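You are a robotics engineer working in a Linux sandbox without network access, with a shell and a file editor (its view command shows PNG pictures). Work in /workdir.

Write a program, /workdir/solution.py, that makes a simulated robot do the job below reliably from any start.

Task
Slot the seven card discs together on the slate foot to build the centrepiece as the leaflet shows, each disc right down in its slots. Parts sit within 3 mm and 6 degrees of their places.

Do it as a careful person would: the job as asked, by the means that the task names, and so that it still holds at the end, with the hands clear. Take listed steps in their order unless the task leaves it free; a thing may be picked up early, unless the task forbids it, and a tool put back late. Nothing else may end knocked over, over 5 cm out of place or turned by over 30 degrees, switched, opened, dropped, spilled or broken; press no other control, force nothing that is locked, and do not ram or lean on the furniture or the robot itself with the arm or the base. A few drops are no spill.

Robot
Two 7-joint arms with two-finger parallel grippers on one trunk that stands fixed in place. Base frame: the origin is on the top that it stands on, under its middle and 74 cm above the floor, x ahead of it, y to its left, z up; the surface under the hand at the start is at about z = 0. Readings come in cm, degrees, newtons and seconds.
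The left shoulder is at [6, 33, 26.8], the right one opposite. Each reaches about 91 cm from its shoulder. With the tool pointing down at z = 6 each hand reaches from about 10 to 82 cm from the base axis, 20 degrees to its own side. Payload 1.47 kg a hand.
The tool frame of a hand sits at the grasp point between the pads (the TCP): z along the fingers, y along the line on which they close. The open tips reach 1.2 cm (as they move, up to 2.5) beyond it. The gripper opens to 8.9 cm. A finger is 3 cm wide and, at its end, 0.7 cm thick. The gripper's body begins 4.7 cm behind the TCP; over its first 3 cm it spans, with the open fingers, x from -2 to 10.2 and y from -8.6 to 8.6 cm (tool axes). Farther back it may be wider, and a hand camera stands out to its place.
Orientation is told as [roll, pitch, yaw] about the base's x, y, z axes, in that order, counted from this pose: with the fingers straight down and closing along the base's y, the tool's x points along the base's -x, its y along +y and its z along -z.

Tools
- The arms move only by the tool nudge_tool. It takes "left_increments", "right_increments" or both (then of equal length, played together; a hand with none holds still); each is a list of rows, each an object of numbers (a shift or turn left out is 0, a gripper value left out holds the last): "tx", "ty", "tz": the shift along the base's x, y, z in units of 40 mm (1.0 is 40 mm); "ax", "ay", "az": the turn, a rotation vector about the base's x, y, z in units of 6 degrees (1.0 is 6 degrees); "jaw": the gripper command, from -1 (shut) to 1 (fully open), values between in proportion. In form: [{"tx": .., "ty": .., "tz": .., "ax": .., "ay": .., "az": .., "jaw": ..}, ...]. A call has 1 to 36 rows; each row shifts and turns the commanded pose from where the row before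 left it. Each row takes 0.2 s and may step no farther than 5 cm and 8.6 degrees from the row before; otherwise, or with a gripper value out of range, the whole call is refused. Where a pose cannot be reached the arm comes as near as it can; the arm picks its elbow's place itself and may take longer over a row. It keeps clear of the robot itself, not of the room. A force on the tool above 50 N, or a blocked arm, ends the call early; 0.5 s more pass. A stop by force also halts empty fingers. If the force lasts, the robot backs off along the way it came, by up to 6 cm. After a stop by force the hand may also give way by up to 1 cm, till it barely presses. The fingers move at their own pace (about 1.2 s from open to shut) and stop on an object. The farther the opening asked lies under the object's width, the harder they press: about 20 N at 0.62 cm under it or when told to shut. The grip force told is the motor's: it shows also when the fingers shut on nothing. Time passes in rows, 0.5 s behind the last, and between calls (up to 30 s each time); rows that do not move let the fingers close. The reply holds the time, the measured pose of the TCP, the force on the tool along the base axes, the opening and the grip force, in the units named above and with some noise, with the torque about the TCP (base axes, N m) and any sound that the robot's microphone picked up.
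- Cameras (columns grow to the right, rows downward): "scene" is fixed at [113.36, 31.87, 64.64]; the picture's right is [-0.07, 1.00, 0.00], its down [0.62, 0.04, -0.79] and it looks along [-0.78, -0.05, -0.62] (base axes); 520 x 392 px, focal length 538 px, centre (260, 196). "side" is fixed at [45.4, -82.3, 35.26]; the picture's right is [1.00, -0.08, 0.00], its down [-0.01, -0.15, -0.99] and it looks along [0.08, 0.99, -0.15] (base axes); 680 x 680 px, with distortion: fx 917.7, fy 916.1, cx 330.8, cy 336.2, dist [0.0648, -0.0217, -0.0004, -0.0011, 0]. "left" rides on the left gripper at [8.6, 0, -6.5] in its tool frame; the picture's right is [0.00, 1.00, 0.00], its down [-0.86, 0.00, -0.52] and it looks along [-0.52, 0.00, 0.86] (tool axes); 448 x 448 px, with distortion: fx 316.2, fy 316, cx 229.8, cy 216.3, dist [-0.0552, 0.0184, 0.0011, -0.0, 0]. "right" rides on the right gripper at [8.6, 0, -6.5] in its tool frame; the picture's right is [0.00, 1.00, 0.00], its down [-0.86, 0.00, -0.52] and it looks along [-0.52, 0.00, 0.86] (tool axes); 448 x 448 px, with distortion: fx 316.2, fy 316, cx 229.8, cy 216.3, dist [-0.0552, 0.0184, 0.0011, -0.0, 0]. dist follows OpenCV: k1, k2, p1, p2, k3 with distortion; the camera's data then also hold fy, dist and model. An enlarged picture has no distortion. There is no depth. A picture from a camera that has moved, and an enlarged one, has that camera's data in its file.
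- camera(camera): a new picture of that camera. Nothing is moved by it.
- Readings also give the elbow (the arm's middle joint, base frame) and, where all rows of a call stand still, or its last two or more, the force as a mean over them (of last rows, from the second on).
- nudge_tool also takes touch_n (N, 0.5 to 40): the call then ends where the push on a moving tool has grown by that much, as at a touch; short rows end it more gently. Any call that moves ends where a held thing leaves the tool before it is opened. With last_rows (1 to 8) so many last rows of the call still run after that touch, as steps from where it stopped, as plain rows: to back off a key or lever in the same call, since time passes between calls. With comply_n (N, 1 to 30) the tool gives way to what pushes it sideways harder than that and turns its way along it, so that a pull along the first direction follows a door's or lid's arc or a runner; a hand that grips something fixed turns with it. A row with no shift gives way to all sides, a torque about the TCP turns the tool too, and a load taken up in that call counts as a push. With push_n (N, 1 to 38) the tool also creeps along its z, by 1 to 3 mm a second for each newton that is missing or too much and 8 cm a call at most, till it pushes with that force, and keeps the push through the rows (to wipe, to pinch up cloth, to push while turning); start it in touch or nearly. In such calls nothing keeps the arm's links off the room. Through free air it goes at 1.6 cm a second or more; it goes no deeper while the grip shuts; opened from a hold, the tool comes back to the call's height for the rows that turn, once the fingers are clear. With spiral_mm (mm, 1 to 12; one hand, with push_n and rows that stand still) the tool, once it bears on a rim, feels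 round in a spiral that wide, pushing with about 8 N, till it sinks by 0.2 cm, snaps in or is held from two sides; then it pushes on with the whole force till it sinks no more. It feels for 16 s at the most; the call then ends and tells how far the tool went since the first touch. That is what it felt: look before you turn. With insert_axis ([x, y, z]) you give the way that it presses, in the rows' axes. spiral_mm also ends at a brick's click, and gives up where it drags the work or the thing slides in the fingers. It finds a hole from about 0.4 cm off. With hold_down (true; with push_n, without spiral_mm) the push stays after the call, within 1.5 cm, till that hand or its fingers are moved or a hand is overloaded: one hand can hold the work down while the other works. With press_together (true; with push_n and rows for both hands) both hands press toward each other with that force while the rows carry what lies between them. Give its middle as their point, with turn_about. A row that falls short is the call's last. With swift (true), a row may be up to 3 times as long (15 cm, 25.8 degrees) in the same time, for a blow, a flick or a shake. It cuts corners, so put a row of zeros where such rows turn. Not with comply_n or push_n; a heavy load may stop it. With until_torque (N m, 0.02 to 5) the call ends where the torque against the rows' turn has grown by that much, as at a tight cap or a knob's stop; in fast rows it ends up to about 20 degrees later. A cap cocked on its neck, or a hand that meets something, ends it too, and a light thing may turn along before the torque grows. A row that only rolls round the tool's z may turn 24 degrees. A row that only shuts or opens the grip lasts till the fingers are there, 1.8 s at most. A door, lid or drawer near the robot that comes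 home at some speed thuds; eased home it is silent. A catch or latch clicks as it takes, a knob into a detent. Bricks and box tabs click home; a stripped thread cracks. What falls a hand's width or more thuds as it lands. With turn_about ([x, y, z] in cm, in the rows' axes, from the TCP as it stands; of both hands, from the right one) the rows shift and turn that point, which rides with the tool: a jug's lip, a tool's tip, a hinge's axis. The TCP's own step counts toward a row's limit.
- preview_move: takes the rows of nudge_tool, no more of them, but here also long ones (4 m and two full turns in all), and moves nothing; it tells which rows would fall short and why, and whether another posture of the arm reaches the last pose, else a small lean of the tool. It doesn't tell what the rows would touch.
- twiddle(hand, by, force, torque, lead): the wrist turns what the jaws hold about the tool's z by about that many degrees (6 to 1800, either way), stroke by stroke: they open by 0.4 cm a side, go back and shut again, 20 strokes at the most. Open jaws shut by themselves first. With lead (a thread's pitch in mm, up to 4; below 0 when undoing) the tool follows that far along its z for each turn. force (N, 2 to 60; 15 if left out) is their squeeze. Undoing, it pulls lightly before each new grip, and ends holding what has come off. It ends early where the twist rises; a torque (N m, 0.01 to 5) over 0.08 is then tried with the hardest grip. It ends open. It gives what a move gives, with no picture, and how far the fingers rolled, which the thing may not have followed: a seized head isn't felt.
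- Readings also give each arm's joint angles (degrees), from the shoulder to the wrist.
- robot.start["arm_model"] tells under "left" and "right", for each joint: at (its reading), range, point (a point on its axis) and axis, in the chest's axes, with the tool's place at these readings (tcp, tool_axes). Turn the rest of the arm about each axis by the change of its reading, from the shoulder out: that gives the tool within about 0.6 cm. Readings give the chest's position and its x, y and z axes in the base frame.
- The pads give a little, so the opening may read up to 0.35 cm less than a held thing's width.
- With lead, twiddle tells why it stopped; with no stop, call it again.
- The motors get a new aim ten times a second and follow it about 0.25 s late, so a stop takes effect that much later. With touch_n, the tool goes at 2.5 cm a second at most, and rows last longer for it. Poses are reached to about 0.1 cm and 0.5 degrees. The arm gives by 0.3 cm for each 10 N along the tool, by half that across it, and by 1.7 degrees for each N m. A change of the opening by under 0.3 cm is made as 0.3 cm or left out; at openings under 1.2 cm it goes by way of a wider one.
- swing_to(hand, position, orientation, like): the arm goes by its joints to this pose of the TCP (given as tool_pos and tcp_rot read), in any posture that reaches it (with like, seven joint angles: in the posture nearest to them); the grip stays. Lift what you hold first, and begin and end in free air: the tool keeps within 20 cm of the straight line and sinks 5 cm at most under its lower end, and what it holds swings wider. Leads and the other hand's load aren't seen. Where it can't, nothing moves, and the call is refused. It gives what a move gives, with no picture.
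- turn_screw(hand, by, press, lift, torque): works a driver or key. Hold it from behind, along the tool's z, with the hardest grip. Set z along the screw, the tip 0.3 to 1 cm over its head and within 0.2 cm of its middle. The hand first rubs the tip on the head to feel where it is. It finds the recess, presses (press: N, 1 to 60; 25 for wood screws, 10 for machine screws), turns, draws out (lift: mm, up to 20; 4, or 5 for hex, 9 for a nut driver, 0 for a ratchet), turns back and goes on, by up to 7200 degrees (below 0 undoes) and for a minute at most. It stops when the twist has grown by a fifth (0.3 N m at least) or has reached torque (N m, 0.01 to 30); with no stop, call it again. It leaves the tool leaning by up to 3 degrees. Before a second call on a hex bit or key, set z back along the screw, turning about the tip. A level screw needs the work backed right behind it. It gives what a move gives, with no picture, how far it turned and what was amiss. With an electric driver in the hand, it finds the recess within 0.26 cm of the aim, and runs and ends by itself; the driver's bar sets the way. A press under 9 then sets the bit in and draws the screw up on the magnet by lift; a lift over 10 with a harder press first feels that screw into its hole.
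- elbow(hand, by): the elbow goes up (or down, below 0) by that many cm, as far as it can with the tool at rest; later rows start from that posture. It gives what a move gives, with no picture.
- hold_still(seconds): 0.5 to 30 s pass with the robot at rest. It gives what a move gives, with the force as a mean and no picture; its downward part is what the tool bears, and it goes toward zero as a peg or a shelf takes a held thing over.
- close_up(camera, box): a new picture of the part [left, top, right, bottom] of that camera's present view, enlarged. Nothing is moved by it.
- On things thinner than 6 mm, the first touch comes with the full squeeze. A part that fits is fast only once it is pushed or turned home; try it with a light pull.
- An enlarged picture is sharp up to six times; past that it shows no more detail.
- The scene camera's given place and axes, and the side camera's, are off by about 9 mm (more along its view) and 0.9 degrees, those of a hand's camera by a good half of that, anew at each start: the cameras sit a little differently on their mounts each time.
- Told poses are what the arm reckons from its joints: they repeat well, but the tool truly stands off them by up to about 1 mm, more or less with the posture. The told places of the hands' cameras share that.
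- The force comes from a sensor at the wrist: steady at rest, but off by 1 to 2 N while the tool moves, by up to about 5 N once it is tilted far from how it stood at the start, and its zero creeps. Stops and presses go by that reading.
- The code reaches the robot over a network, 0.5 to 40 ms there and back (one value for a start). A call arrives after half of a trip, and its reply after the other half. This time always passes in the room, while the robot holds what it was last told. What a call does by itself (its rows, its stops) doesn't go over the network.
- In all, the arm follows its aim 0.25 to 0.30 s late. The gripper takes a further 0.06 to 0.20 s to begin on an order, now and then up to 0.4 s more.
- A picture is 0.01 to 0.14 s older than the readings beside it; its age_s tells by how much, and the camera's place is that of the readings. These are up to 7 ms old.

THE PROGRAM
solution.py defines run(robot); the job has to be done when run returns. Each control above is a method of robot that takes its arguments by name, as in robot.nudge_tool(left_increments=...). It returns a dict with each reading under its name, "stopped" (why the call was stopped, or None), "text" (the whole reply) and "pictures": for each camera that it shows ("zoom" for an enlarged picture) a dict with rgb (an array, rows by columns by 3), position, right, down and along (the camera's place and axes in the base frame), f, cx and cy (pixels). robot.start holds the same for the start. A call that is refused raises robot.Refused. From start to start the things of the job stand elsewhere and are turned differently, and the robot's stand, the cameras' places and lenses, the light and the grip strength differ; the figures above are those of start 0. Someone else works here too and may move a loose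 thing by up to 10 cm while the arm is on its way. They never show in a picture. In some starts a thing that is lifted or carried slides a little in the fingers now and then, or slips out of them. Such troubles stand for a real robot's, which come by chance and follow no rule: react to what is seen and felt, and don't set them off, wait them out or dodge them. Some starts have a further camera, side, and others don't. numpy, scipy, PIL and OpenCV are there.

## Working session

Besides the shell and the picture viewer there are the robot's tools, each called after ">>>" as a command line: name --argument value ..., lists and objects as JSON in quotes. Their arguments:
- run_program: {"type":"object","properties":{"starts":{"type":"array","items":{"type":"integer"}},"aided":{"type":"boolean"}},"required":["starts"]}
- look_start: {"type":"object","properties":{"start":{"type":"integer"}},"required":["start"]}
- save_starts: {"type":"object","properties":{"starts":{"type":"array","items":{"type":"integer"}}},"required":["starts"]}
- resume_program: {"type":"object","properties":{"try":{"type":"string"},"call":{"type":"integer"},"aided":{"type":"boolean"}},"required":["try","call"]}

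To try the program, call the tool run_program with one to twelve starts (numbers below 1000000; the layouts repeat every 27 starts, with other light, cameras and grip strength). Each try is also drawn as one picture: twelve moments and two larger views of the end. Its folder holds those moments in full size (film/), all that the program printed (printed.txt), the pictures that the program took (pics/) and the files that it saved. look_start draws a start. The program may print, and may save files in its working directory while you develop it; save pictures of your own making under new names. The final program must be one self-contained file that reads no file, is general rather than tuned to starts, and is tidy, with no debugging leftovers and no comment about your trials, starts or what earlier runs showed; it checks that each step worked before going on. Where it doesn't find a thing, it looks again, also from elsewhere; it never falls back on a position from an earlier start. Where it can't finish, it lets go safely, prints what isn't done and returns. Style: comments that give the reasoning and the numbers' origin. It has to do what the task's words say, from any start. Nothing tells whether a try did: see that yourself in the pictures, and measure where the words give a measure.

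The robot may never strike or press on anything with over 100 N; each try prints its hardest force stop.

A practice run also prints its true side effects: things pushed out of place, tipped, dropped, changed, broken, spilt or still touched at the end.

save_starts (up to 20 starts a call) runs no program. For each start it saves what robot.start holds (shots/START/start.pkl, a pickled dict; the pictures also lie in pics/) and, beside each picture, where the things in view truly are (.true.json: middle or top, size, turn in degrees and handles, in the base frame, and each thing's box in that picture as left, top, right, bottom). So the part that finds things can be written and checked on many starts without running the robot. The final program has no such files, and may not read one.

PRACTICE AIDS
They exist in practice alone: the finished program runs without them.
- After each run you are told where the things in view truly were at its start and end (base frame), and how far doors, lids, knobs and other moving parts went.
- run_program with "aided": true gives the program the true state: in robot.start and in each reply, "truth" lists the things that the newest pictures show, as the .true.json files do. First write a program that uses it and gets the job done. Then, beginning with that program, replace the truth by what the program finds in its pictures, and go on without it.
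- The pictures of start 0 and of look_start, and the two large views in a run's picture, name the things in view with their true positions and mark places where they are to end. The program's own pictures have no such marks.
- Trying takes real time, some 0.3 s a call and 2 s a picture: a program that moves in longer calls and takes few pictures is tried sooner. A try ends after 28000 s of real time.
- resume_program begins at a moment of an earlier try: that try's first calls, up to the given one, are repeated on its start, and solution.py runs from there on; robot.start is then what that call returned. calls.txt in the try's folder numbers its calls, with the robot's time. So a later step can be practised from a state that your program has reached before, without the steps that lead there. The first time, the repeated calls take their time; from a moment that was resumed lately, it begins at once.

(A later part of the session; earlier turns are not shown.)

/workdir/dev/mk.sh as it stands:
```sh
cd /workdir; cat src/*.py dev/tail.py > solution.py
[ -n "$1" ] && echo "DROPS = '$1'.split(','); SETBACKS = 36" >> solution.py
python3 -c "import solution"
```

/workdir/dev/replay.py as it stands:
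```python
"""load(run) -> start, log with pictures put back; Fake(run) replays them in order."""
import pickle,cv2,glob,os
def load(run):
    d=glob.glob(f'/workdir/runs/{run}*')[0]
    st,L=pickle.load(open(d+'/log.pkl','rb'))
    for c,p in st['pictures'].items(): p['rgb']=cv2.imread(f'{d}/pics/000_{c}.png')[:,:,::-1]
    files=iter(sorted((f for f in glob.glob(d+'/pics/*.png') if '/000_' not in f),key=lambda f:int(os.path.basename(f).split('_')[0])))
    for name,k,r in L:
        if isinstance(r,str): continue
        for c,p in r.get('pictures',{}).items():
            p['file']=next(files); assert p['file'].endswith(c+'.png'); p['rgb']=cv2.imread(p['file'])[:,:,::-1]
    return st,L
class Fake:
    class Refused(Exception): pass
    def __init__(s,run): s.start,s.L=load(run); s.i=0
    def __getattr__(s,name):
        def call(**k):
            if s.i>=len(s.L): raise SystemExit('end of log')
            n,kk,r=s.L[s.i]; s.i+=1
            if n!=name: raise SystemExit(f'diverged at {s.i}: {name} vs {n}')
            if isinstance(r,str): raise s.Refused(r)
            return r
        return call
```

>>> run_program --starts '[137,148,149,150,151,152,153,154,155,156,157,158]'

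```text
start 137: the program ran to its end; ended at 479 s after 328 calls; force stops 0; side effects: none; picture: runs/062_start137/film.png
truly, at the start (base frame, cm): slate foot middle [42.2, 27.1, 2.8], turned 25.0 degrees; slotted disc middle [34.0, 1.3, 4.2], turned 17.0 degrees; slotted disc middle [56.5, 36.3, 4.2], turned 47.0 degrees; slotted disc middle [32.4, 6.6, 4.2], turned 17.0 degrees; slotted disc middle [64.5, 28.8, 4.2], turned 47.0 degrees; slotted disc middle [35.6, -3.9, 4.2], turned 17.0 degrees; slotted disc middle [60.5, 32.6, 4.2], turned 47.0 degrees; slotted disc middle [30.7, 11.8, 4.2], turned 17.0 degrees; leaflet middle [35.7, 49.7, 13.3], turned 48.0 degrees; disc rack middle [33.3, 4.0, 0.8], turned 17.0 degrees
truly, at the end (base frame, cm): slate foot middle [42.2, 27.1, 2.8], turned 25.0 degrees; slotted disc middle [40.4, 26.2, 5.6], turned 115.0 degrees; slotted disc middle [44.0, 27.9, 5.6], turned -65.0 degrees; slotted disc middle [41.3, 28.9, 9.2], turned 25.0 degrees; slotted disc middle [43.0, 25.2, 9.2], turned 25.0 degrees; slotted disc middle [40.4, 26.2, 12.8], turned -65.0 degrees; slotted disc middle [44.0, 27.9, 12.8], turned -65.0 degrees; slotted disc middle [42.2, 27.1, 16.8], turned 25.0 degrees; disc rack middle [33.3, 4.0, 0.8], turned 17.0 degrees; disc rack middle [60.5, 32.7, 0.8], turned 47.0 degrees; leaflet middle [35.7, 49.7, 13.3], turned 48.0 degrees
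All seven discs are down in their slots.

start 148: the program ran to its end; ended at 634 s after 408 calls; force stops 0; side effects: none; picture: runs/062_start148/film.png
truly, at the start (base frame, cm): slate foot middle [16.4, 1.8, 2.8], turned -84.0 degrees; slotted disc middle [16.2, 17.5, 4.2], turned -76.0 degrees; slotted disc middle [27.8, -20.0, 4.2], turned -71.0 degrees; slotted disc middle [21.5, 18.9, 4.2], turned -76.0 degrees; slotted disc middle [17.4, -23.6, 4.2], turned -71.0 degrees; slotted disc middle [10.9, 16.2, 4.2], turned -76.0 degrees; slotted disc middle [22.6, -21.8, 4.2], turned -71.0 degrees; slotted disc middle [26.8, 20.3, 4.2], turned -76.0 degrees; leaflet middle [49.5, 6.5, 13.3], turned -76.0 degrees; disc rack middle [22.7, -21.9, 0.8], turned -71.0 degrees; disc rack middle [18.9, 18.1, 0.8], turned -76.0 degrees
truly, at the end (base frame, cm): slate foot middle [16.4, 1.8, 2.8], turned -84.0 degrees; slotted disc middle [16.2, 3.8, 5.6], turned 6.0 degrees; slotted disc middle [16.6, -0.2, 5.6], turned 6.0 degrees; slotted disc middle [14.4, 1.6, 9.2], turned -84.0 degrees; slotted disc middle [18.4, 2.0, 9.2], turned -84.0 degrees; slotted disc middle [16.2, 3.8, 12.8], turned 6.0 degrees; slotted disc middle [16.6, -0.2, 12.8], turned 6.0 degrees; slotted disc middle [16.4, 1.8, 16.8], turned -84.0 degrees; disc rack middle [18.9, 18.1, 0.8], turned -76.0 degrees; leaflet middle [49.5, 6.5, 13.3], turned -76.0 degrees; disc rack middle [22.7, -21.9, 0.8], turned -71.0 degrees
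All seven discs are down in their slots.

start 149: the program ran to its end; ended at 502 s after 335 calls; force stops 0; side effects: none; picture: runs/062_start149/film.png
truly, at the start (base frame, cm): slate foot middle [48.7, 31.5, 2.8], turned 25.0 degrees; slotted disc middle [40.8, 16.7, 4.2], turned 49.0 degrees; slotted disc middle [70.3, 42.5, 4.2], turned 43.0 degrees; slotted disc middle [36.6, 20.3, 4.2], turned 49.0 degrees; slotted disc middle [77.8, 34.4, 4.2], turned 43.0 degrees; slotted disc middle [44.9, 13.0, 4.2], turned 49.0 degrees; slotted disc middle [74.1, 38.5, 4.2], turned 43.0 degrees; slotted disc middle [32.5, 23.9, 4.2], turned 49.0 degrees; leaflet middle [31.2, 58.1, 13.3], turned 39.0 degrees; disc rack middle [38.8, 18.6, 0.8], turned 49.0 degrees; disc rack middle [74.1, 38.5, 0.8], turned 43.0 degrees
truly, at the end (base frame, cm): slate foot middle [48.7, 31.5, 2.8], turned 25.0 degrees; slotted disc middle [46.9, 30.7, 5.6], turned -65.0 degrees; slotted disc middle [50.5, 32.3, 5.6], turned -65.0 degrees; slotted disc middle [47.9, 33.3, 9.2], turned -155.0 degrees; slotted disc middle [49.5, 29.7, 9.2], turned 24.0 degrees; slotted disc middle [50.5, 32.3, 12.8], turned -66.0 degrees; slotted disc middle [46.9, 30.7, 12.8], turned -65.0 degrees; slotted disc middle [48.7, 31.5, 16.8], turned 24.0 degrees; disc rack middle [38.8, 18.5, 0.8], turned 49.0 degrees; disc rack middle [74.1, 38.5, 0.8], turned 43.0 degrees; leaflet middle [31.2, 58.1, 13.3], turned 39.0 degrees
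All seven discs are down in their slots.

start 150: the program ran to its end; ended at 2261 s after 1301 calls; force stops 0; side effects: none; picture: runs/062_start150/film.png
truly, at the start (base frame, cm): slate foot middle [22.5, -29.3, 2.8], turned -38.0 degrees; slotted disc middle [7.8, -13.6, 4.2], turned -67.0 degrees; slotted disc middle [39.8, -47.4, 4.2], turned -67.0 degrees; slotted disc middle [12.9, -11.5, 4.2], turned -67.0 degrees; slotted disc middle [29.7, -51.8, 4.2], turned -67.0 degrees; slotted disc middle [2.7, -15.7, 4.2], turned -67.0 degrees; slotted disc middle [34.8, -49.6, 4.2], turned -67.0 degrees; slotted disc middle [17.9, -9.3, 4.2], turned -67.0 degrees; leaflet middle [45.7, 0.3, 13.3], turned -24.0 degrees; disc rack middle [34.8, -49.7, 0.8], turned -67.0 degrees
truly, at the end (base frame, cm): slate foot middle [22.5, -29.3, 2.8], turned -38.0 degrees; slotted disc middle [24.0, -30.5, 5.6], turned -128.0 degrees; slotted disc middle [20.9, -28.1, 5.6], turned 53.0 degrees; slotted disc middle [23.7, -27.7, 9.2], turned -38.0 degrees; slotted disc middle [21.2, -30.9, 9.2], turned -38.0 degrees; slotted disc middle [20.9, -28.1, 12.8], turned 52.0 degrees; slotted disc middle [24.0, -30.5, 12.8], turned 53.0 degrees; slotted disc middle [22.4, -29.3, 16.8], turned -37.0 degrees; disc rack middle [10.0, -11.8, 0.8], turned -71.0 degrees; disc rack middle [34.8, -49.7, 0.8], turned -67.0 degrees
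truly, parts that move: window handle turns from 0 (shut) to 90 (open) degrees: 0 at the start, 0 to 0 on the way, 0 at the end
Setback: the left arm found no way
Setback: a green disc has slipped out of the fingers
Setback: the green disc has moved
Setback: a green disc has slipped out of the fingers
Setback: a green disc had to be shifted
Setback: a green disc had to be shifted
Setback: a green disc had to be shifted
Setback: a green disc had to be shifted
Setback: a green disc had to be shifted
Setback: a green disc had to be shifted
Setback: a green disc had to be shifted
Setback: a green disc had to be shifted
Setback: a green disc had to be shifted
Setback: a green disc had to be shifted
Setback: a green disc had to be shifted
Setback: the left arm falls short
Setback: a green disc has slipped out of the fingers
Setback: a green disc has slipped out of the fingers
Setback: the fingers did not close on the green disc
Setback: a green disc has slipped out of the fingers
Setback: a green disc has slipped out of the fingers
Setback: the left arm falls short
Setback: a green disc has slipped out of the fingers
Setback: a green disc has slipped out of the fingers
Setback: a green disc has slipped out of the fingers
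Setback: a green disc has slipped out of the fingers
Setback: a green disc has slipped out of the fingers
Setback: a green disc has slipped out of the fingers
All seven discs are down in their slots.

start 151: the program ran to its end; ended at 446 s after 309 calls; force stops 0; side effects: none; picture: runs/062_start151/film.png
truly, at the start (base frame, cm): slate foot middle [50.2, 31.8, 2.8], turned 71.0 degrees; slotted disc middle [38.8, 21.3, 4.2], turned 62.0 degrees; slotted disc middle [60.5, 46.2, 4.2], turned 44.0 degrees; slotted disc middle [33.9, 23.9, 4.2], turned 62.0 degrees; slotted disc middle [68.1, 38.2, 4.2], turned 44.0 degrees; slotted disc middle [43.6, 18.6, 4.2], turned 62.0 degrees; slotted disc middle [64.3, 42.2, 4.2], turned 44.0 degrees; slotted disc middle [29.1, 26.5, 4.2], turned 62.0 degrees; leaflet middle [32.1, 62.3, 13.3], turned 37.0 degrees; disc rack middle [36.4, 22.7, 0.8], turned 62.0 degrees; disc rack middle [64.4, 42.3, 0.8], turned 44.0 degrees
truly, at the end (base frame, cm): slate foot middle [50.2, 31.8, 2.8], turned 71.0 degrees; slotted disc middle [50.9, 33.7, 5.6], turned -19.0 degrees; slotted disc middle [49.5, 29.9, 5.6], turned -20.0 degrees; slotted disc middle [48.3, 32.5, 9.2], turned 71.0 degrees; slotted disc middle [52.1, 31.1, 9.2], turned -110.0 degrees; slotted disc middle [49.5, 29.9, 12.8], turned -20.0 degrees; slotted disc middle [50.8, 33.6, 12.8], turned -20.0 degrees; slotted disc middle [50.2, 31.8, 16.8], turned -109.0 degrees; disc rack middle [64.4, 42.3, 0.8], turned 44.0 degrees; disc rack middle [36.3, 22.7, 0.8], turned 62.0 degrees; leaflet middle [32.1, 62.3, 13.3], turned 37.0 degrees
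All seven discs are down in their slots.

start 152: the program ran to its end; ended at 694 s after 471 calls; force stops 0; side effects: none; picture: runs/062_start152/film.png
truly, at the start (base frame, cm): slate foot middle [17.6, 1.5, 2.8], turned 80.0 degrees; slotted disc middle [22.5, -17.0, 4.2], turned 121.0 degrees; slotted disc middle [8.2, 20.7, 4.2], turned 83.0 degrees; slotted disc middle [17.7, -19.8, 4.2], turned 121.0 degrees; slotted disc middle [19.1, 19.2, 4.2], turned 83.0 degrees; slotted disc middle [27.2, -14.2, 4.2], turned 121.0 degrees; slotted disc middle [13.6, 20.0, 4.2], turned 83.0 degrees; slotted disc middle [13.0, -22.6, 4.2], turned 121.0 degrees; window handle middle [49.4, 57.9, 28.7], turned to 0.0 degrees (shut 0.0, open 90.0)
truly, at the end (base frame, cm): slate foot middle [17.6, 1.5, 2.8], turned 80.0 degrees; slotted disc middle [17.2, -0.5, 5.6], turned -10.0 degrees; slotted disc middle [17.9, 3.5, 5.6], turned 170.0 degrees; slotted disc middle [15.6, 1.8, 9.2], turned 80.0 degrees; slotted disc middle [19.6, 1.1, 9.2], turned 80.0 degrees; slotted disc middle [17.9, 3.5, 12.8], turned -10.0 degrees; slotted disc middle [17.2, -0.4, 12.8], turned -10.0 degrees; slotted disc middle [17.6, 1.5, 16.8], turned -101.0 degrees; disc rack middle [20.2, -18.3, 0.8], turned 121.0 degrees; disc rack middle [13.7, 20.1, 0.8], turned 83.0 degrees; window handle middle [49.4, 57.9, 28.7], turned to 0.0 degrees (shut 0.0, open 90.0)
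truly, parts that move: window handle turns from 0 (shut) to 90 (open) degrees: 0 at the start, 0 to 0 on the way, 0 at the end; window sash turns from 0 (shut) to 80 (open) degrees: 0 at the start, 0 to 0 on the way, 0 at the end
Setback: no hand can get to a place to look from
Setback: the right hand cannot take the grey disc as planned
Setback: the left arm found no way
All seven discs are down in their slots.

start 153: the program ran to its end; ended at 500 s after 341 calls; force stops 0; side effects: none; picture: runs/062_start153/film.png
truly, at the start (base frame, cm): slate foot middle [28.2, -28.0, 2.8], turned -38.0 degrees; slotted disc middle [13.9, -16.2, 4.2], turned -13.0 degrees; slotted disc middle [30.8, -43.2, 4.2], turned -38.0 degrees; slotted disc middle [15.0, -10.9, 4.2], turned -13.0 degrees; slotted disc middle [24.1, -51.9, 4.2], turned -38.0 degrees; slotted disc middle [12.7, -21.6, 4.2], turned -13.0 degrees; slotted disc middle [27.5, -47.5, 4.2], turned -38.0 degrees; slotted disc middle [16.2, -5.5, 4.2], turned -13.0 degrees; leaflet middle [45.6, -6.3, 13.3], turned -45.0 degrees; disc rack middle [27.6, -47.6, 0.8], turned -38.0 degrees; disc rack middle [14.6, -13.6, 0.8], turned -13.0 degrees
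truly, at the end (base frame, cm): slate foot middle [28.2, -28.0, 2.8], turned -38.0 degrees; slotted disc middle [29.8, -29.2, 5.6], turned -128.0 degrees; slotted disc middle [26.6, -26.8, 5.6], turned 52.0 degrees; slotted disc middle [29.4, -26.4, 9.2], turned -37.0 degrees; slotted disc middle [26.9, -29.6, 9.2], turned -38.0 degrees; slotted disc middle [26.6, -26.8, 12.8], turned 52.0 degrees; slotted disc middle [29.7, -29.2, 12.8], turned 53.0 degrees; slotted disc middle [28.2, -28.0, 16.8], turned -38.0 degrees; disc rack middle [27.3, -47.9, 0.8], turned -37.0 degrees; leaflet middle [45.6, -6.3, 13.3], turned -45.0 degrees; disc rack middle [14.5, -13.7, 0.8], turned -13.0 degrees
truly, parts that move: window handle turns from 0 (shut) to 90 (open) degrees: 0 at the start, 0 to 0 on the way, 0 at the end
Setback: the left hand cannot take the green disc as planned
All seven discs are down in their slots.

start 154: the program ran to its end; ended at 515 s after 369 calls; force stops 0; side effects: none; picture: runs/062_start154/film.png
truly, at the start (base frame, cm): slate foot middle [23.5, -26.4, 2.8], turned -10.0 degrees; slotted disc middle [8.3, -16.5, 4.2], turned -24.0 degrees; slotted disc middle [44.4, -42.1, 4.2], turned -57.0 degrees; slotted disc middle [10.5, -11.5, 4.2], turned -24.0 degrees; slotted disc middle [35.2, -48.1, 4.2], turned -57.0 degrees; slotted disc middle [6.0, -21.5, 4.2], turned -24.0 degrees; slotted disc middle [39.8, -45.1, 4.2], turned -57.0 degrees; slotted disc middle [12.8, -6.5, 4.2], turned -24.0 degrees; leaflet middle [45.7, -12.4, 13.3], turned -46.0 degrees; disc rack middle [39.8, -45.2, 0.8], turned -57.0 degrees; disc rack middle [9.5, -14.1, 0.8], turned -24.0 degrees
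truly, at the end (base frame, cm): slate foot middle [23.5, -26.4, 2.8], turned -10.0 degrees; slotted disc middle [25.5, -26.7, 5.6], turned -100.0 degrees; slotted disc middle [21.5, -26.0, 5.6], turned 80.0 degrees; slotted disc middle [23.9, -24.4, 9.2], turned -10.0 degrees; slotted disc middle [23.2, -28.3, 9.2], turned -10.0 degrees; slotted disc middle [21.5, -26.0, 12.8], turned -100.0 degrees; slotted disc middle [25.5, -26.7, 12.8], turned 80.0 degrees; slotted disc middle [23.5, -26.4, 16.8], turned -10.0 degrees; leaflet middle [45.7, -12.4, 13.3], turned -46.0 degrees; disc rack middle [9.5, -14.1, 0.8], turned -24.0 degrees; disc rack middle [39.8, -45.2, 0.8], turned -57.0 degrees
All seven discs are down in their slots.

start 155: the program ran to its end; ended at 523 s after 356 calls; force stops 0; side effects: none; picture: runs/062_start155/film.png
truly, at the start (base frame, cm): slate foot middle [19.1, -9.5, 2.8], turned -97.0 degrees; slotted disc middle [15.7, 10.7, 4.2], turned -95.0 degrees; slotted disc middle [27.3, -23.6, 4.2], turned -87.0 degrees; slotted disc middle [21.2, 10.2, 4.2], turned -95.0 degrees; slotted disc middle [16.4, -24.2, 4.2], turned -87.0 degrees; slotted disc middle [10.2, 11.2, 4.2], turned -95.0 degrees; slotted disc middle [21.9, -23.9, 4.2], turned -87.0 degrees; slotted disc middle [26.7, 9.7, 4.2], turned -95.0 degrees; leaflet middle [51.5, -1.3, 13.3], turned -102.0 degrees; disc rack middle [18.4, 10.3, 0.8], turned -95.0 degrees; disc rack middle [21.9, -24.0, 0.8], turned -87.0 degrees
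truly, at the end (base frame, cm): slate foot middle [19.1, -9.5, 2.8], turned -98.0 degrees; slotted disc middle [19.4, -7.5, 5.6], turned -7.0 degrees; slotted disc middle [18.9, -11.5, 5.6], turned -8.0 degrees; slotted disc middle [21.1, -9.8, 9.2], turned 82.0 degrees; slotted disc middle [17.1, -9.3, 9.2], turned -98.0 degrees; slotted disc middle [18.9, -11.5, 12.8], turned 173.0 degrees; slotted disc middle [19.4, -7.6, 12.8], turned -7.0 degrees; slotted disc middle [19.1, -9.5, 16.8], turned -98.0 degrees; disc rack middle [21.8, -24.0, 0.8], turned -87.0 degrees; disc rack middle [18.4, 10.3, 0.8], turned -95.0 degrees; leaflet middle [51.5, -1.3, 13.3], turned -102.0 degrees
All seven discs are down in their slots.

start 156: the program ran to its end; ended at 500 s after 341 calls; force stops 0; side effects: none; picture: runs/062_start156/film.png
truly, at the start (base frame, cm): slate foot middle [41.4, 27.8, 2.8], turned 76.0 degrees; slotted disc middle [35.9, 10.0, 4.2], turned 68.0 degrees; slotted disc middle [53.6, 42.9, 4.2], turned 78.0 degrees; slotted disc middle [30.8, 12.1, 4.2], turned 68.0 degrees; slotted disc middle [64.4, 40.7, 4.2], turned 78.0 degrees; slotted disc middle [41.0, 7.9, 4.2], turned 68.0 degrees; slotted disc middle [59.0, 41.8, 4.2], turned 78.0 degrees; slotted disc middle [25.7, 14.2, 4.2], turned 68.0 degrees; leaflet middle [33.6, 53.9, 13.3], turned 49.0 degrees; disc rack middle [59.0, 41.9, 0.8], turned 78.0 degrees; disc rack middle [33.4, 11.2, 0.8], turned 68.0 degrees
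truly, at the end (base frame, cm): slate foot middle [41.4, 27.8, 2.8], turned 76.0 degrees; slotted disc middle [40.9, 25.9, 5.6], turned -14.0 degrees; slotted disc middle [41.8, 29.8, 5.6], turned -14.0 degrees; slotted disc middle [39.4, 28.3, 9.2], turned 76.0 degrees; slotted disc middle [43.3, 27.3, 9.2], turned 76.0 degrees; slotted disc middle [40.8, 25.9, 12.8], turned -14.0 degrees; slotted disc middle [41.8, 29.8, 12.8], turned -14.0 degrees; slotted disc middle [41.4, 27.8, 16.8], turned 76.0 degrees; leaflet middle [33.6, 53.9, 13.3], turned 49.0 degrees; disc rack middle [33.2, 11.2, 0.8], turned 68.0 degrees; disc rack middle [59.0, 41.9, 0.8], turned 78.0 degrees
truly, parts that move: window handle turns from 0 (shut) to 90 (open) degrees: 0 at the start, 0 to 0 on the way, 0 at the end
All seven discs are down in their slots.

start 157: the program ran to its end; ended at 1162 s after 778 calls; force stops 0; side effects: none; picture: runs/062_start157/film.png
truly, at the start (base frame, cm): slate foot middle [43.8, 30.3, 2.8], turned 50.0 degrees; slotted disc middle [31.0, 13.6, 4.2], turned 32.0 degrees; slotted disc middle [55.7, 49.7, 4.2], turned 11.0 degrees; slotted disc middle [28.1, 18.2, 4.2], turned 32.0 degrees; slotted disc middle [57.7, 38.9, 4.2], turned 11.0 degrees; slotted disc middle [33.9, 8.9, 4.2], turned 32.0 degrees; slotted disc middle [56.7, 44.3, 4.2], turned 11.0 degrees; slotted disc middle [25.2, 22.9, 4.2], turned 32.0 degrees; leaflet middle [29.3, 56.6, 13.3], turned 55.0 degrees; disc rack middle [56.8, 44.3, 0.8], turned 11.0 degrees; disc rack middle [29.6, 16.0, 0.8], turned 32.0 degrees
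truly, at the end (base frame, cm): slate foot middle [43.8, 30.3, 2.8], turned 50.0 degrees; slotted disc middle [45.1, 31.9, 5.6], turned -40.0 degrees; slotted disc middle [42.5, 28.8, 5.6], turned -40.0 degrees; slotted disc middle [42.3, 31.6, 9.2], turned 50.0 degrees; slotted disc middle [45.4, 29.0, 9.2], turned 50.0 degrees; slotted disc middle [45.1, 31.9, 12.8], turned -40.0 degrees; slotted disc middle [42.6, 28.8, 12.8], turned -40.0 degrees; slotted disc middle [43.8, 30.3, 16.8], turned 50.0 degrees; leaflet middle [29.3, 56.6, 13.3], turned 55.0 degrees; disc rack middle [56.8, 44.3, 0.8], turned 11.0 degrees; disc rack middle [29.7, 15.8, 0.8], turned 31.0 degrees
Setback: the pink disc has moved
Setback: a green disc has slipped out of the fingers
Setback: a green disc has slipped out of the fingers
Setback: a green disc has slipped out of the fingers
Setback: a green disc has slipped out of the fingers
Setback: a green disc has slipped out of the fingers
Setback: a green disc has slipped out of the fingers
Setback: a green disc has slipped out of the fingers
Setback: a green disc has slipped out of the fingers
Setback: a green disc has slipped out of the fingers
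Setback: a green disc has slipped out of the fingers
Setback: a green disc has slipped out of the fingers
Setback: a green disc has slipped out of the fingers
All seven discs are down in their slots.

start 158: the program ran to its end; ended at 450 s after 317 calls; force stops 0; side effects: none; picture: runs/062_start158/film.png
truly, at the start (base frame, cm): slate foot middle [18.2, -3.0, 2.8], turned -96.0 degrees; slotted disc middle [21.5, 10.3, 4.2], turned -91.0 degrees; slotted disc middle [20.4, -22.3, 4.2], turned -95.0 degrees; slotted disc middle [27.0, 10.2, 4.2], turned -91.0 degrees; slotted disc middle [9.4, -21.3, 4.2], turned -95.0 degrees; slotted disc middle [16.0, 10.4, 4.2], turned -91.0 degrees; slotted disc middle [14.9, -21.8, 4.2], turned -95.0 degrees; slotted disc middle [32.5, 10.1, 4.2], turned -91.0 degrees; leaflet middle [51.5, -12.5, 13.3], turned -106.0 degrees; disc rack middle [24.3, 10.1, 0.8], turned -91.0 degrees; disc rack middle [14.9, -21.9, 0.8], turned -95.0 degrees
truly, at the end (base frame, cm): slate foot middle [18.2, -3.0, 2.8], turned -96.0 degrees; slotted disc middle [18.4, -1.0, 5.6], turned -6.0 degrees; slotted disc middle [17.9, -5.0, 5.6], turned -6.0 degrees; slotted disc middle [20.1, -3.2, 9.2], turned -97.0 degrees; slotted disc middle [16.1, -2.7, 9.2], turned 83.0 degrees; slotted disc middle [18.4, -1.0, 12.8], turned -7.0 degrees; slotted disc middle [17.9, -5.0, 12.8], turned 173.0 degrees; slotted disc middle [18.2, -3.0, 16.8], turned -96.0 degrees; leaflet middle [51.5, -12.5, 13.3], turned -106.0 degrees; disc rack middle [24.2, 10.1, 0.8], turned -91.0 degrees; disc rack middle [14.9, -21.9, 0.8], turned -95.0 degrees
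truly, parts that move: window handle turns from 0 (shut) to 90 (open) degrees: 0 at the start, 0 to 0 on the way, 0 at the end
All seven discs are down in their slots.
```

```bash
cd /workdir; cp solution.py dev/final_062.py; cp -r src dev/src_062; head -5 runs/062_start157/calls.txt | cut -c1-400; grep -n "left the tool" runs/062_start157/calls.txt | cut -c1-260 | head -40; ls runs/062_start157
```

```text
1 4.6 s nudge_tool
2 6.4 s nudge_tool
3 8.1 s nudge_tool
4 9.9 s nudge_tool
5 9.9 s camera
calls.txt
film
film.png
pics
printed.txt
solution.py
```

View /workdir/runs/062_start157/film.png

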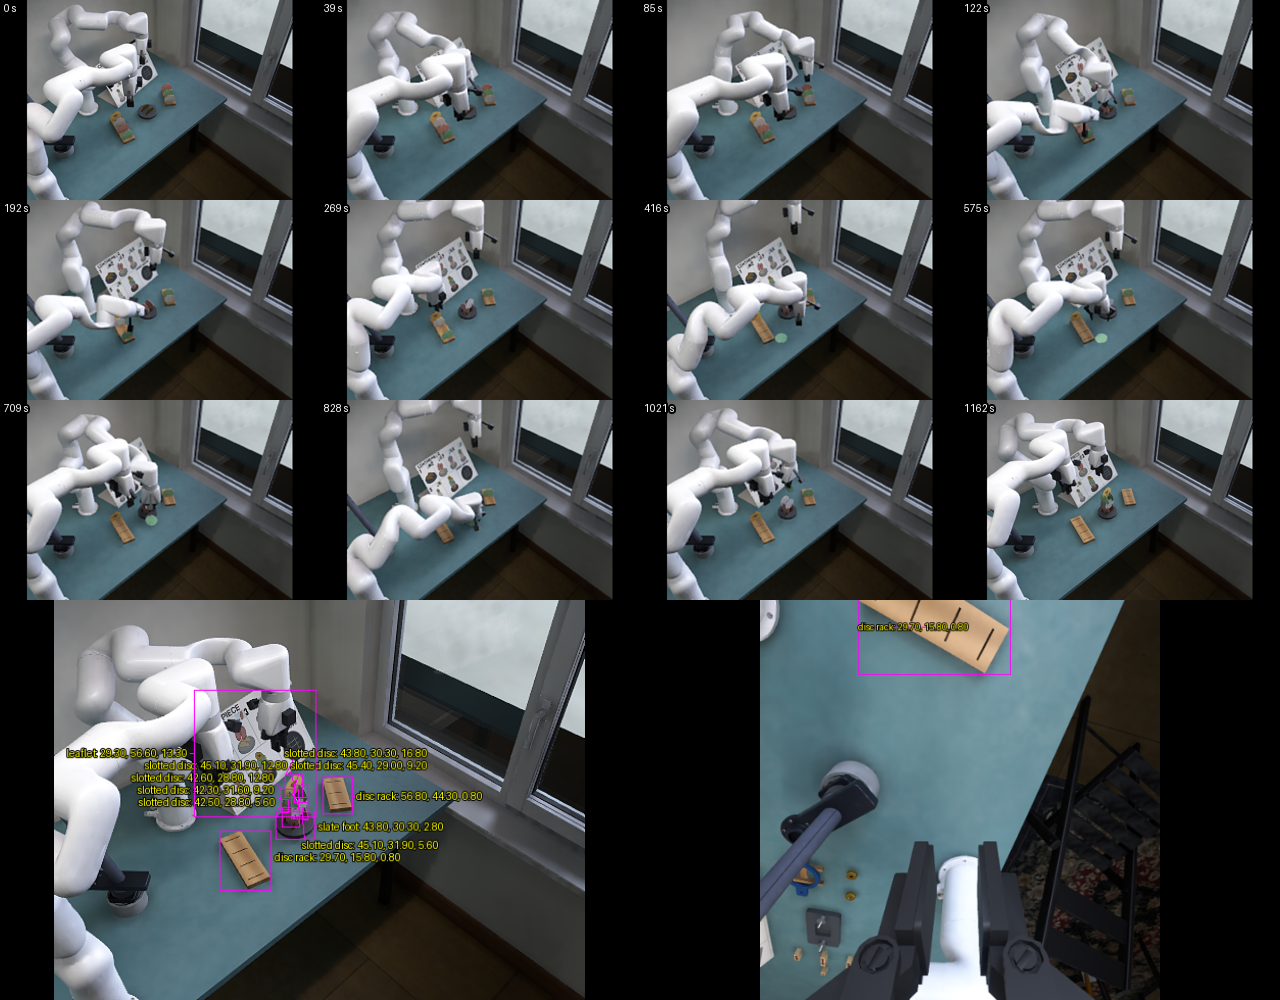

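```bash
cd /workdir; sh dev/mk.sh
```

```text
(no output)
```

>>> run_program --starts '[157]'

```text
start 157: the program ran to its end; ended at 483 s after 338 calls; force stops 0; side effects: none; picture: runs/063_start157/film.png
truly, at the start (base frame, cm): slate foot middle [43.8, 30.3, 2.8], turned 50.0 degrees; slotted disc middle [31.0, 13.6, 4.2], turned 32.0 degrees; slotted disc middle [55.7, 49.7, 4.2], turned 11.0 degrees; slotted disc middle [28.1, 18.2, 4.2], turned 32.0 degrees; slotted disc middle [57.7, 38.9, 4.2], turned 11.0 degrees; slotted disc middle [33.9, 8.9, 4.2], turned 32.0 degrees; slotted disc middle [56.7, 44.3, 4.2], turned 11.0 degrees; slotted disc middle [25.2, 22.9, 4.2], turned 32.0 degrees; leaflet middle [29.3, 56.6, 13.3], turned 55.0 degrees; disc rack middle [56.8, 44.3, 0.8], turned 11.0 degrees; disc rack middle [29.6, 16.0, 0.8], turned 32.0 degrees
truly, at the end (base frame, cm): slate foot middle [43.8, 30.3, 2.8], turned 50.0 degrees; slotted disc middle [45.1, 31.8, 5.6], turned -40.0 degrees; slotted disc middle [42.6, 28.8, 5.6], turned -40.0 degrees; slotted disc middle [42.3, 31.6, 9.2], turned 50.0 degrees; slotted disc middle [45.4, 29.0, 9.2], turned 50.0 degrees; slotted disc middle [42.6, 28.8, 12.8], turned -40.0 degrees; slotted disc middle [45.2, 31.9, 12.8], turned -40.0 degrees; slotted disc middle [43.9, 30.3, 16.8], turned 50.0 degrees; leaflet middle [29.3, 56.6, 13.3], turned 55.0 degrees; disc rack middle [56.8, 44.1, 0.8], turned 11.0 degrees; disc rack middle [29.7, 15.9, 0.8], turned 32.0 degrees
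DONE 482.8
calls 338 cpu 69
```

```bash
cd /workdir; cat dev/t_snap.py dev/t_snap2.py dev/mkres.py; awk '{printf "%s:%s:%s ", $1,$2,substr($4,1,2)} NR%14==0{print ""}' runs/062_start157/calls.txt | sed -n 14,46p; ls runs/062_start157/pics | sed -n 1,400p | tr '\n' ' ' | cut -c1-1500
```

```text
"""python3 dev/t_snap.py RUN : pickle the program's world at each fetch of a loose disc -> snaps/"""
import glob,sys,os
code=open(glob.glob(f'/workdir/runs/{sys.argv[1]}*/solution.py')[0]).read()
exec(compile(code,'sol','exec')); exec(open('/workdir/dev/replay.py').read())
fake=Fake(sys.argv[1]); rec=Recorder(fake)
if DROPS: install_drops(rec)
_fetch=Job.fetch; seen=set()
def fetch(self):
    b=self.body
    if (os.environ.get("ALL") or any(isinstance(t,Stray) for t in b.known())) and fake.i not in seen:
        seen.add(fake.i)
        snap=dict(run=sys.argv[1],call=fake.i,readings={k:v for k,v in b.readings.items() if k not in('pictures','truth')},table=b.table,errors=b.camera_errors,
          things=[(type(t).__name__,t.name,t.T,[(d.colour,d.place) for d in t.discs()]) for t in b.things])
        pickle.dump(snap,open(f'/workdir/snaps/{sys.argv[1]}_{fake.i:04d}.pkl','wb'))
    return _fetch(self)
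Job.fetch=fetch
_print=lambda *a:None
try: Job(rec).build()
except BaseException as e: sys.stdout.write(repr(e)[:100]+'\n')
sys.stdout.write(f'{sys.argv[1]} {len(seen)} snaps, to call {fake.i} of {len(fake.L)}\n')
"""python3 dev/t_snap2.py RUN : pickle the program's world at its first seek -> snaps/"""
import glob,sys,os
code=open(glob.glob(f'/workdir/runs/{sys.argv[1]}*/solution.py')[0]).read()
exec(compile(code,'sol','exec')); exec(open('/workdir/dev/replay.py').read())
fake=Fake(sys.argv[1]); rec=Recorder(fake)
if DROPS: install_drops(rec)
_seek=Job.seek
def seek(self,stray):
    if fake.i<int((sys.argv+[0])[2]): return _seek(self,stray)
    b=self.body
    snap=dict(run=sys.argv[1],call=fake.i,readings={k:v for k,v in b.readings.items() if k not in('pictures','truth')},table=b.table,errors=b.camera_errors,
          things=[(type(t).__name__,t.name,t.T if t is not stray else None,[(d.colour,d.place) for d in t.discs()]) for t in b.things],near=stray.near)
    pickle.dump(snap,open(f'/workdir/snaps/{sys.argv[1]}_{fake.i:04d}.pkl','wb')); sys.stdout.write(f'{fake.i}\n'); os._exit(0)
Job.seek=seek
_print=lambda *a:None
Job(rec).build()
"""python3 dev/mkres.py snapfile : build solution.py that goes on from this snapshot for one disc"""
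import sys,os,pickle,glob,zlib,base64,cv2,numpy as np
os.system('sh /workdir/dev/mk.sh')
s=pickle.load(open(sys.argv[1],'rb')); d=glob.glob(f"/workdir/runs/{s['run']}*")[0]; st,_=pickle.load(open(d+'/log.pkl','rb')); st.pop('truth',None)
for c,p in st['pictures'].items(): p['rgb']=cv2.imread(f'{d}/pics/000_{c}.png')*0
open('/workdir/solution.py','a').write(f"SETBACKS = 12\nRESTORE = {base64.b64encode(zlib.compress(pickle.dumps((st,s))))!r}\n")
183:255.5:cl 184:257.9:sw 185:258.9:ho 186:258.9:cl 187:261.0:sw 188:262.0:ho 189:262.0:ca 190:264.1:sw 191:265.1:ho 192:265.1:cl 193:267.7:sw 194:268.7:ho 195:268.7:cl 196:273.5:sw 
197:274.5:ho 198:274.5:cl 199:276.0:nu 200:277.5:sw 201:279.0:sw 202:282.3:nu 203:283.5:nu 204:284.6:nu 205:285.8:nu 206:286.9:nu 207:287.9:ho 208:287.9:cl 209:290.5:nu 210:291.7:nu 
211:293.2:ho 212:294.6:nu 213:295.9:nu 214:297.1:nu 215:299.1:sw 216:300.1:ho 217:300.1:cl 218:302.6:sw 219:305.0:sw 220:306.0:ho 221:306.0:cl 222:310.5:nu 223:311.5:ho 224:311.5:cl 
225:313.2:sw 226:314.2:ho 227:314.2:cl 228:317.4:nu 229:318.6:nu 230:320.1:nu 231:322.5:sw 232:323.9:sw 233:324.9:ho 234:324.9:cl 235:328.8:sw 236:329.9:sw 237:332.5:sw 238:334.2:sw 
239:335.2:ho 240:335.2:cl 241:336.6:nu 242:339.2:sw 243:341.7:sw 244:345.1:nu 245:346.1:ho 246:346.1:cl 247:348.6:nu 248:350.1:ho 249:351.5:nu 250:352.9:nu 251:353.8:nu 252:355.5:sw 
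253:356.9:nu 254:358.6:sw 255:359.6:ho 256:359.6:ca 257:362.7:sw 258:363.7:ho 259:363.7:cl 260:367.4:sw 261:368.4:ho 262:368.4:cl 263:373.1:sw 264:374.8:sw 265:375.8:ho 266:375.8:cl 
267:377.7:sw 268:378.8:ho 269:378.8:cl 270:384.2:sw 271:385.2:ho 272:385.2:cl 273:387.0:nu 274:388.0:sw 275:390.6:nu 276:391.6:ho 277:391.6:cl 278:394.2:nu 279:395.3:nu 280:396.5:nu 
281:397.9:nu 282:399.4:ho 283:400.9:nu 284:402.0:nu 285:403.2:nu 286:404.5:nu 287:406.6:sw 288:407.6:ho 289:407.6:ca 290:410.6:sw 291:411.6:ho 292:411.6:cl 293:416.3:sw 294:417.5:sw 
295:419.4:sw 296:420.4:ho 297:420.4:cl 298:425.1:sw 299:426.6:sw 300:427.6:ho 301:427.6:cl 302:429.3:sw 303:430.3:ho 304:430.3:cl 305:437.5:sw 306:438.5:ho 307:438.5:cl 308:439.5:nu 
309:441.2:sw 310:442.2:sw 311:444.4:nu 312:445.5:nu 313:446.7:nu 314:447.7:ho 315:447.7:cl 316:450.2:nu 317:451.4:nu 318:452.6:nu 319:454.1:nu 320:455.6:ho 321:456.8:nu 322:457.7:nu 
323:458.6:nu 324:460.0:nu 325:462.9:sw 326:464.3:sw 327:465.3:ho 328:465.3:ca 329:468.3:sw 330:469.3:ho 331:469.3:cl 332:472.8:sw 333:473.8:ho 334:473.9:cl 335:478.6:sw 336:479.6:ho 
337:479.6:cl 338:482.2:sw 339:483.2:ho 340:483.2:cl 341:489.9:sw 342:490.9:ho 343:490.9:cl 344:491.8:nu 345:493.5:sw 346:494.6:sw 347:497.2:nu 348:498.2:ho 349:498.2:cl 350:500.7:nu 
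351:502.2:nu 352:503.7:ho 353:505.1:nu 354:505.8:nu 355:506.7:nu 356:508.1:nu 357:511.0:sw 358:513.1:sw 359:514.1:ho 360:514.1:ca 361:517.7:sw 362:519.2:sw 363:520.2:ho 364:520.2:cl 
365:523.4:sw 366:524.4:ho 367:524.4:cl 368:529.0:sw 369:530.0:ho 370:530.0:cl 371:531.6:sw 372:532.6:ho 373:532.7:cl 374:538.3:sw 375:543.0:sw 376:544.0:ho 377:544.0:cl 378:545.0:nu 
379:545.9:sw 380:548.5:nu 381:549.5:ho 382:549.5:cl 383:552.1:nu 384:553.2:nu 385:554.4:nu 386:555.5:nu 387:556.7:nu 388:558.4:nu 389:559.9:ho 390:560.8:nu 391:561.9:nu 392:563.1:nu 
393:564.4:nu 394:567.2:sw 395:568.6:sw 396:569.6:ho 397:569.6:ca 398:573.2:sw 399:574.9:sw 400:575.9:ho 401:575.9:cl 402:579.0:sw 403:580.0:ho 404:580.0:cl 405:583.7:sw 406:584.7:ho 
407:584.7:cl 408:586.4:sw 409:587.4:ho 410:587.4:cl 411:593.0:sw 412:597.6:sw 413:598.6:ho 414:598.6:cl 415:599.5:nu 416:601.3:sw 417:604.7:nu 418:605.8:nu 419:606.8:ho 420:606.8:cl 
421:609.4:nu 422:610.9:nu 423:612.4:ho 424:614.9:nu 425:615.6:nu 426:617.6:nu 427:618.6:nu 428:619.5:nu 429:621.5:nu 430:623.5:sw 431:624.7:sw 432:625.7:ho 433:625.7:cl 434:626.6:nu 
435:627.9:sw 436:633.3:nu 437:634.3:ho 438:634.3:cl 439:636.9:nu 440:637.8:nu 441:639.3:ho 442:640.9:nu 443:642.2:nu 444:643.3:nu 445:645.3:nu 446:648.5:sw 447:650.5:sw 448:651.5:ho 
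449:651.5:ca 450:654.7:sw 451:657.2:sw 452:658.2:ho 453:658.2:cl 454:661.5:sw 455:662.5:ho 456:662.5:cl 457:667.4:sw 458:670.7:sw 459:671.7:ho 460:671.7:cl 461:672.6:nu 462:674.0:sw 
463:679.3:nu 464:680.5:nu 465:681.6:nu 466:682.6:ho 467:682.6:cl 468:685.2:nu 469:686.4:nu 470:687.3:nu 471:688.8:ho 472:689.8:nu 473:690.8:nu 474:691.8:nu 475:693.7:nu 476:697.0:sw 
477:698.3:sw 478:699.3:ho 479:699.3:ca 480:702.7:sw 481:704.4:sw 482:705.4:ho 483:705.4:cl 484:708.7:sw 485:709.7:ho 486:709.7:cl 487:714.7:sw 488:718.0:sw 489:719.0:ho 490:719.0:cl 
491:720.0:nu 492:721.3:sw 493:726.6:nu 494:727.8:nu 495:729.0:nu 496:730.3:nu 497:731.3:ho 498:731.3:cl 499:733.8:nu 500:734.8:nu 501:736.3:ho 502:738.2:nu 503:740.2:nu 504:741.4:nu 
505:743.4:nu 506:746.6:sw 507:748.6:sw 508:749.6:ho 509:749.6:ca 510:753.0:sw 511:754.7:sw 512:755.7:ho 513:755.7:cl 514:760.0:sw 515:761.0:ho 516:761.0:cl 517:766.2:sw 518:769.6:sw 
519:770.6:ho 520:770.6:cl 521:771.5:nu 522:772.8:sw 523:778.2:nu 524:779.2:ho 525:779.2:cl 526:781.7:nu 527:782.7:nu 528:784.2:ho 529:785.1:nu 530:786.1:nu 531:787.1:nu 532:789.0:nu 
533:792.3:sw 534:793.5:sw 535:794.5:ho 536:794.5:ca 537:797.9:sw 538:799.6:sw 539:800.6:ho 540:800.6:cl 541:803.9:sw 542:804.9:ho 543:804.9:cl 544:810.2:sw 545:813.5:sw 546:814.5:ho 
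547:814.5:cl 548:815.5:nu 549:816.8:sw 550:822.1:nu 551:823.3:nu 552:824.3:ho 553:824.3:cl 554:826.9:nu 555:828.0:nu 556:829.2:nu 557:830.1:nu 558:831.6:ho 559:832.6:nu 560:833.6:nu 
561:834.6:nu 562:836.5:nu 563:839.8:sw 564:841.8:sw 565:842.8:ho 566:842.8:ca 567:845.4:sw 568:847.9:sw 569:848.9:ho 570:848.9:cl 571:852.4:sw 572:853.4:ho 573:853.4:cl 574:858.6:sw 
575:861.8:sw 576:862.8:ho 577:862.8:cl 578:863.7:nu 579:864.9:sw 580:870.2:nu 581:871.4:nu 582:872.4:ho 583:872.4:cl 584:875.0:nu 585:876.1:nu 586:877.2:nu 587:878.4:nu 588:879.5:nu 
589:880.5:nu 590:882.0:ho 591:883.9:nu 592:885.4:nu 593:886.3:nu 594:888.2:nu 595:891.6:sw 596:892.7:sw 597:893.7:ho 598:893.7:ca 599:896.7:sw 600:897.7:ho 601:897.7:cl 602:900.8:sw 
603:901.8:ho 604:901.8:cl 605:907.1:sw 606:909.6:sw 607:910.6:ho 608:910.6:cl 609:911.5:nu 610:912.8:sw 611:917.8:nu 612:918.8:ho 613:918.8:cl 614:921.4:nu 615:922.3:nu 616:923.8:ho 
617:924.8:nu 618:925.7:nu 619:926.9:nu 620:928.8:nu 621:932.1:sw 622:933.3:sw 623:934.3:ho 624:934.3:ca 625:936.9:sw 626:938.7:sw 627:939.7:ho 628:939.7:cl 629:943.1:sw 630:944.1:ho 
631:944.1:cl 632:949.9:sw 633:952.4:sw 634:953.5:ho 635:953.5:cl 636:954.4:nu 637:955.7:sw 638:960.6:nu 639:961.8:nu 640:962.9:nu 641:964.1:nu 642:965.2:nu 643:966.2:ho 644:966.2:cl 
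000_left.json 000_left.png 000_right.json 000_right.png 000_scene.json 000_scene.png 000_side.json 000_side.png 006_scene.json 006_scene.png 007_left.json 007_left.png 008_right.json 008_right.png 013_left.json 013_left.png 014_zoom.json 014_zoom.png 020_left.json 020_left.png 021_zoom.json 021_zoom.png 025_left.json 025_left.png 026_zoom.json 026_zoom.png 030_zoom.json 030_zoom.png 033_zoom.json 033_zoom.png 037_zoom.json 037_zoom.png 042_zoom.json 042_zoom.png 048_zoom.json 048_zoom.png 051_zoom.json 051_zoom.png 059_zoom.json 059_zoom.png 065_zoom.json 065_zoom.png 077_zoom.json 077_zoom.png 091_zoom.json 091_zoom.png 096_zoom.json 096_zoom.png 099_zoom.json 099_zoom.png 103_zoom.json 103_zoom.png 115_zoom.json 115_zoom.png 121_zoom.json 121_zoom.png 129_zoom.json 129_zoom.png 144_zoom.json 144_zoom.png 149_zoom.json 149_zoom.png 152_zoom.json 152_zoom.png 155_zoom.json 155_zoom.png 168_zoom.json 168_zoom.png 171_zoom.json 171_zoom.png 178_zoom.json 178_zoom.png 187_zoom.json 187_zoom.png 190_zoom.json 190_zoom.png 194_zoom.json 194_zoom.png 197_zoom.json 197_zoom.png 210_zoom.json 210_zoom.png 215_zoom.json 215_zoom.png 218_zoom.json 218_zoom.png 221_right.json 221_right.png 224_zoom.json 224_zoom.png 228_zoom.json 228_zoom.png 231_zoom.json 231_zoom.png 242_zoom.json 242_zoom.png 252_zoom.json 252_zoom.png 256_zoom.json 256_zoom.png 259_zoom.json 259_zoom.png 262_zoom.json 262_zoom.png 270_zoom.json 270_zoom.png 277_zoom.json 277_zoom.png 283_zoom.json 283_zoom.png 294_l
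```

```bash
cd /workdir; cat dev/picf.py; ls runs/062_start157/pics | grep png | sed -n 40,140p | tr '\n' ' '; awk '$4 ~ /^(camera|close_up)/ {printf "%s ", $1}' runs/062_start157/calls.txt
```

```text
"""python3 dev/picf.py RUN a-b [cols] [size]: pictures by file number -> view/a.jpg"""
import sys,glob,os,cv2,numpy as np
d=glob.glob(f'/workdir/runs/{sys.argv[1]}*')[0]; a,b=map(int,sys.argv[2].split('-'))
fs=[f for f in sorted(glob.glob(d+'/pics/*.png'),key=lambda f:int(os.path.basename(f).split('_')[0])) if a<=int(os.path.basename(f).split('_')[0])<=b]
cols=int(sys.argv[3]) if len(sys.argv)>3 else 5; size=int(sys.argv[4]) if len(sys.argv)>4 else 320
ims=[]
for f in fs:
    im=cv2.imread(f); s=size/max(im.shape[:2]); im=cv2.resize(im,None,fx=s,fy=s,interpolation=cv2.INTER_AREA)
    o=np.zeros((size,size,3),np.uint8); o[:im.shape[0],:im.shape[1]]=im[:size,:size]; cv2.putText(o,os.path.basename(f)[:-4],(5,20),0,0.6,(0,255,255),2); ims.append(o)
while len(ims)%cols: ims.append(np.zeros((size,size,3),np.uint8))
cv2.imwrite('/workdir/view/a.jpg',np.vstack([np.hstack(ims[k:k+cols]) for k in range(0,len(ims),cols)]))
197_zoom.png 210_zoom.png 215_zoom.png 218_zoom.png 221_right.png 224_zoom.png 228_zoom.png 231_zoom.png 242_zoom.png 252_zoom.png 256_zoom.png 259_zoom.png 262_zoom.png 270_zoom.png 277_zoom.png 283_zoom.png 294_left.png 297_zoom.png 300_zoom.png 305_zoom.png 308_zoom.png 311_zoom.png 316_zoom.png 329_right.png 332_zoom.png 338_zoom.png 342_zoom.png 345_zoom.png 349_zoom.png 357_zoom.png 371_left.png 374_zoom.png 377_zoom.png 380_zoom.png 383_zoom.png 387_zoom.png 393_zoom.png 404_left.png 409_zoom.png 412_zoom.png 415_zoom.png 418_zoom.png 422_zoom.png 428_zoom.png 443_left.png 448_zoom.png 451_zoom.png 454_zoom.png 457_zoom.png 461_zoom.png 468_zoom.png 481_zoom.png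 486_zoom.png 498_left.png 502_zoom.png 505_zoom.png 510_zoom.png 517_zoom.png 529_left.png 533_zoom.png 537_zoom.png 541_zoom.png 549_zoom.png 561_left.png 565_zoom.png 568_zoom.png 572_zoom.png 577_zoom.png 589_left.png 593_zoom.png 596_zoom.png 600_zoom.png 606_zoom.png 620_left.png 624_zoom.png 627_zoom.png 631_zoom.png 638_zoom.png 653_left.png 656_zoom.png 659_zoom.png 663_zoom.png 669_zoom.png 680_left.png 684_zoom.png 687_zoom.png 691_zoom.png 700_zoom.png 711_zoom.png 716_zoom.png 731_zoom.png 734_zoom.png 738_zoom.png 742_zoom.png 745_zoom.png 748_zoom.png 756_zoom.png 759_zoom.png 768_zoom.png 779_zoom.png 782_zoom.png 5 6 7 11 12 17 18 21 22 25 28 31 35 40 43 49 54 64 75 79 82 85 95 100 107 120 124 127 130 141 144 150 158 161 164 167 179 183 186 189 192 195 198 208 217 221 224 227 234 240 246 256 259 262 266 269 272 277 289 292 297 301 304 307 315 328 331 334 337 340 343 349 360 364 367 370 373 377 382 397 401 404 407 410 414 420 433 438 449 453 456 460 467 479 483 486 490 498 509 513 516 520 525 536 540 543 547 553 566 570 573 577 583 598 601 604 608 613 624 628 631 635 644 654 659 674 677 680 684 687 690 698 701 710 720 723 726 729 737 741 749 760 765 768 771 778 
```

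```bash
cd /workdir; python3 dev/picf.py 062_start157 283-505 7 260
```

```text
(no output)
```

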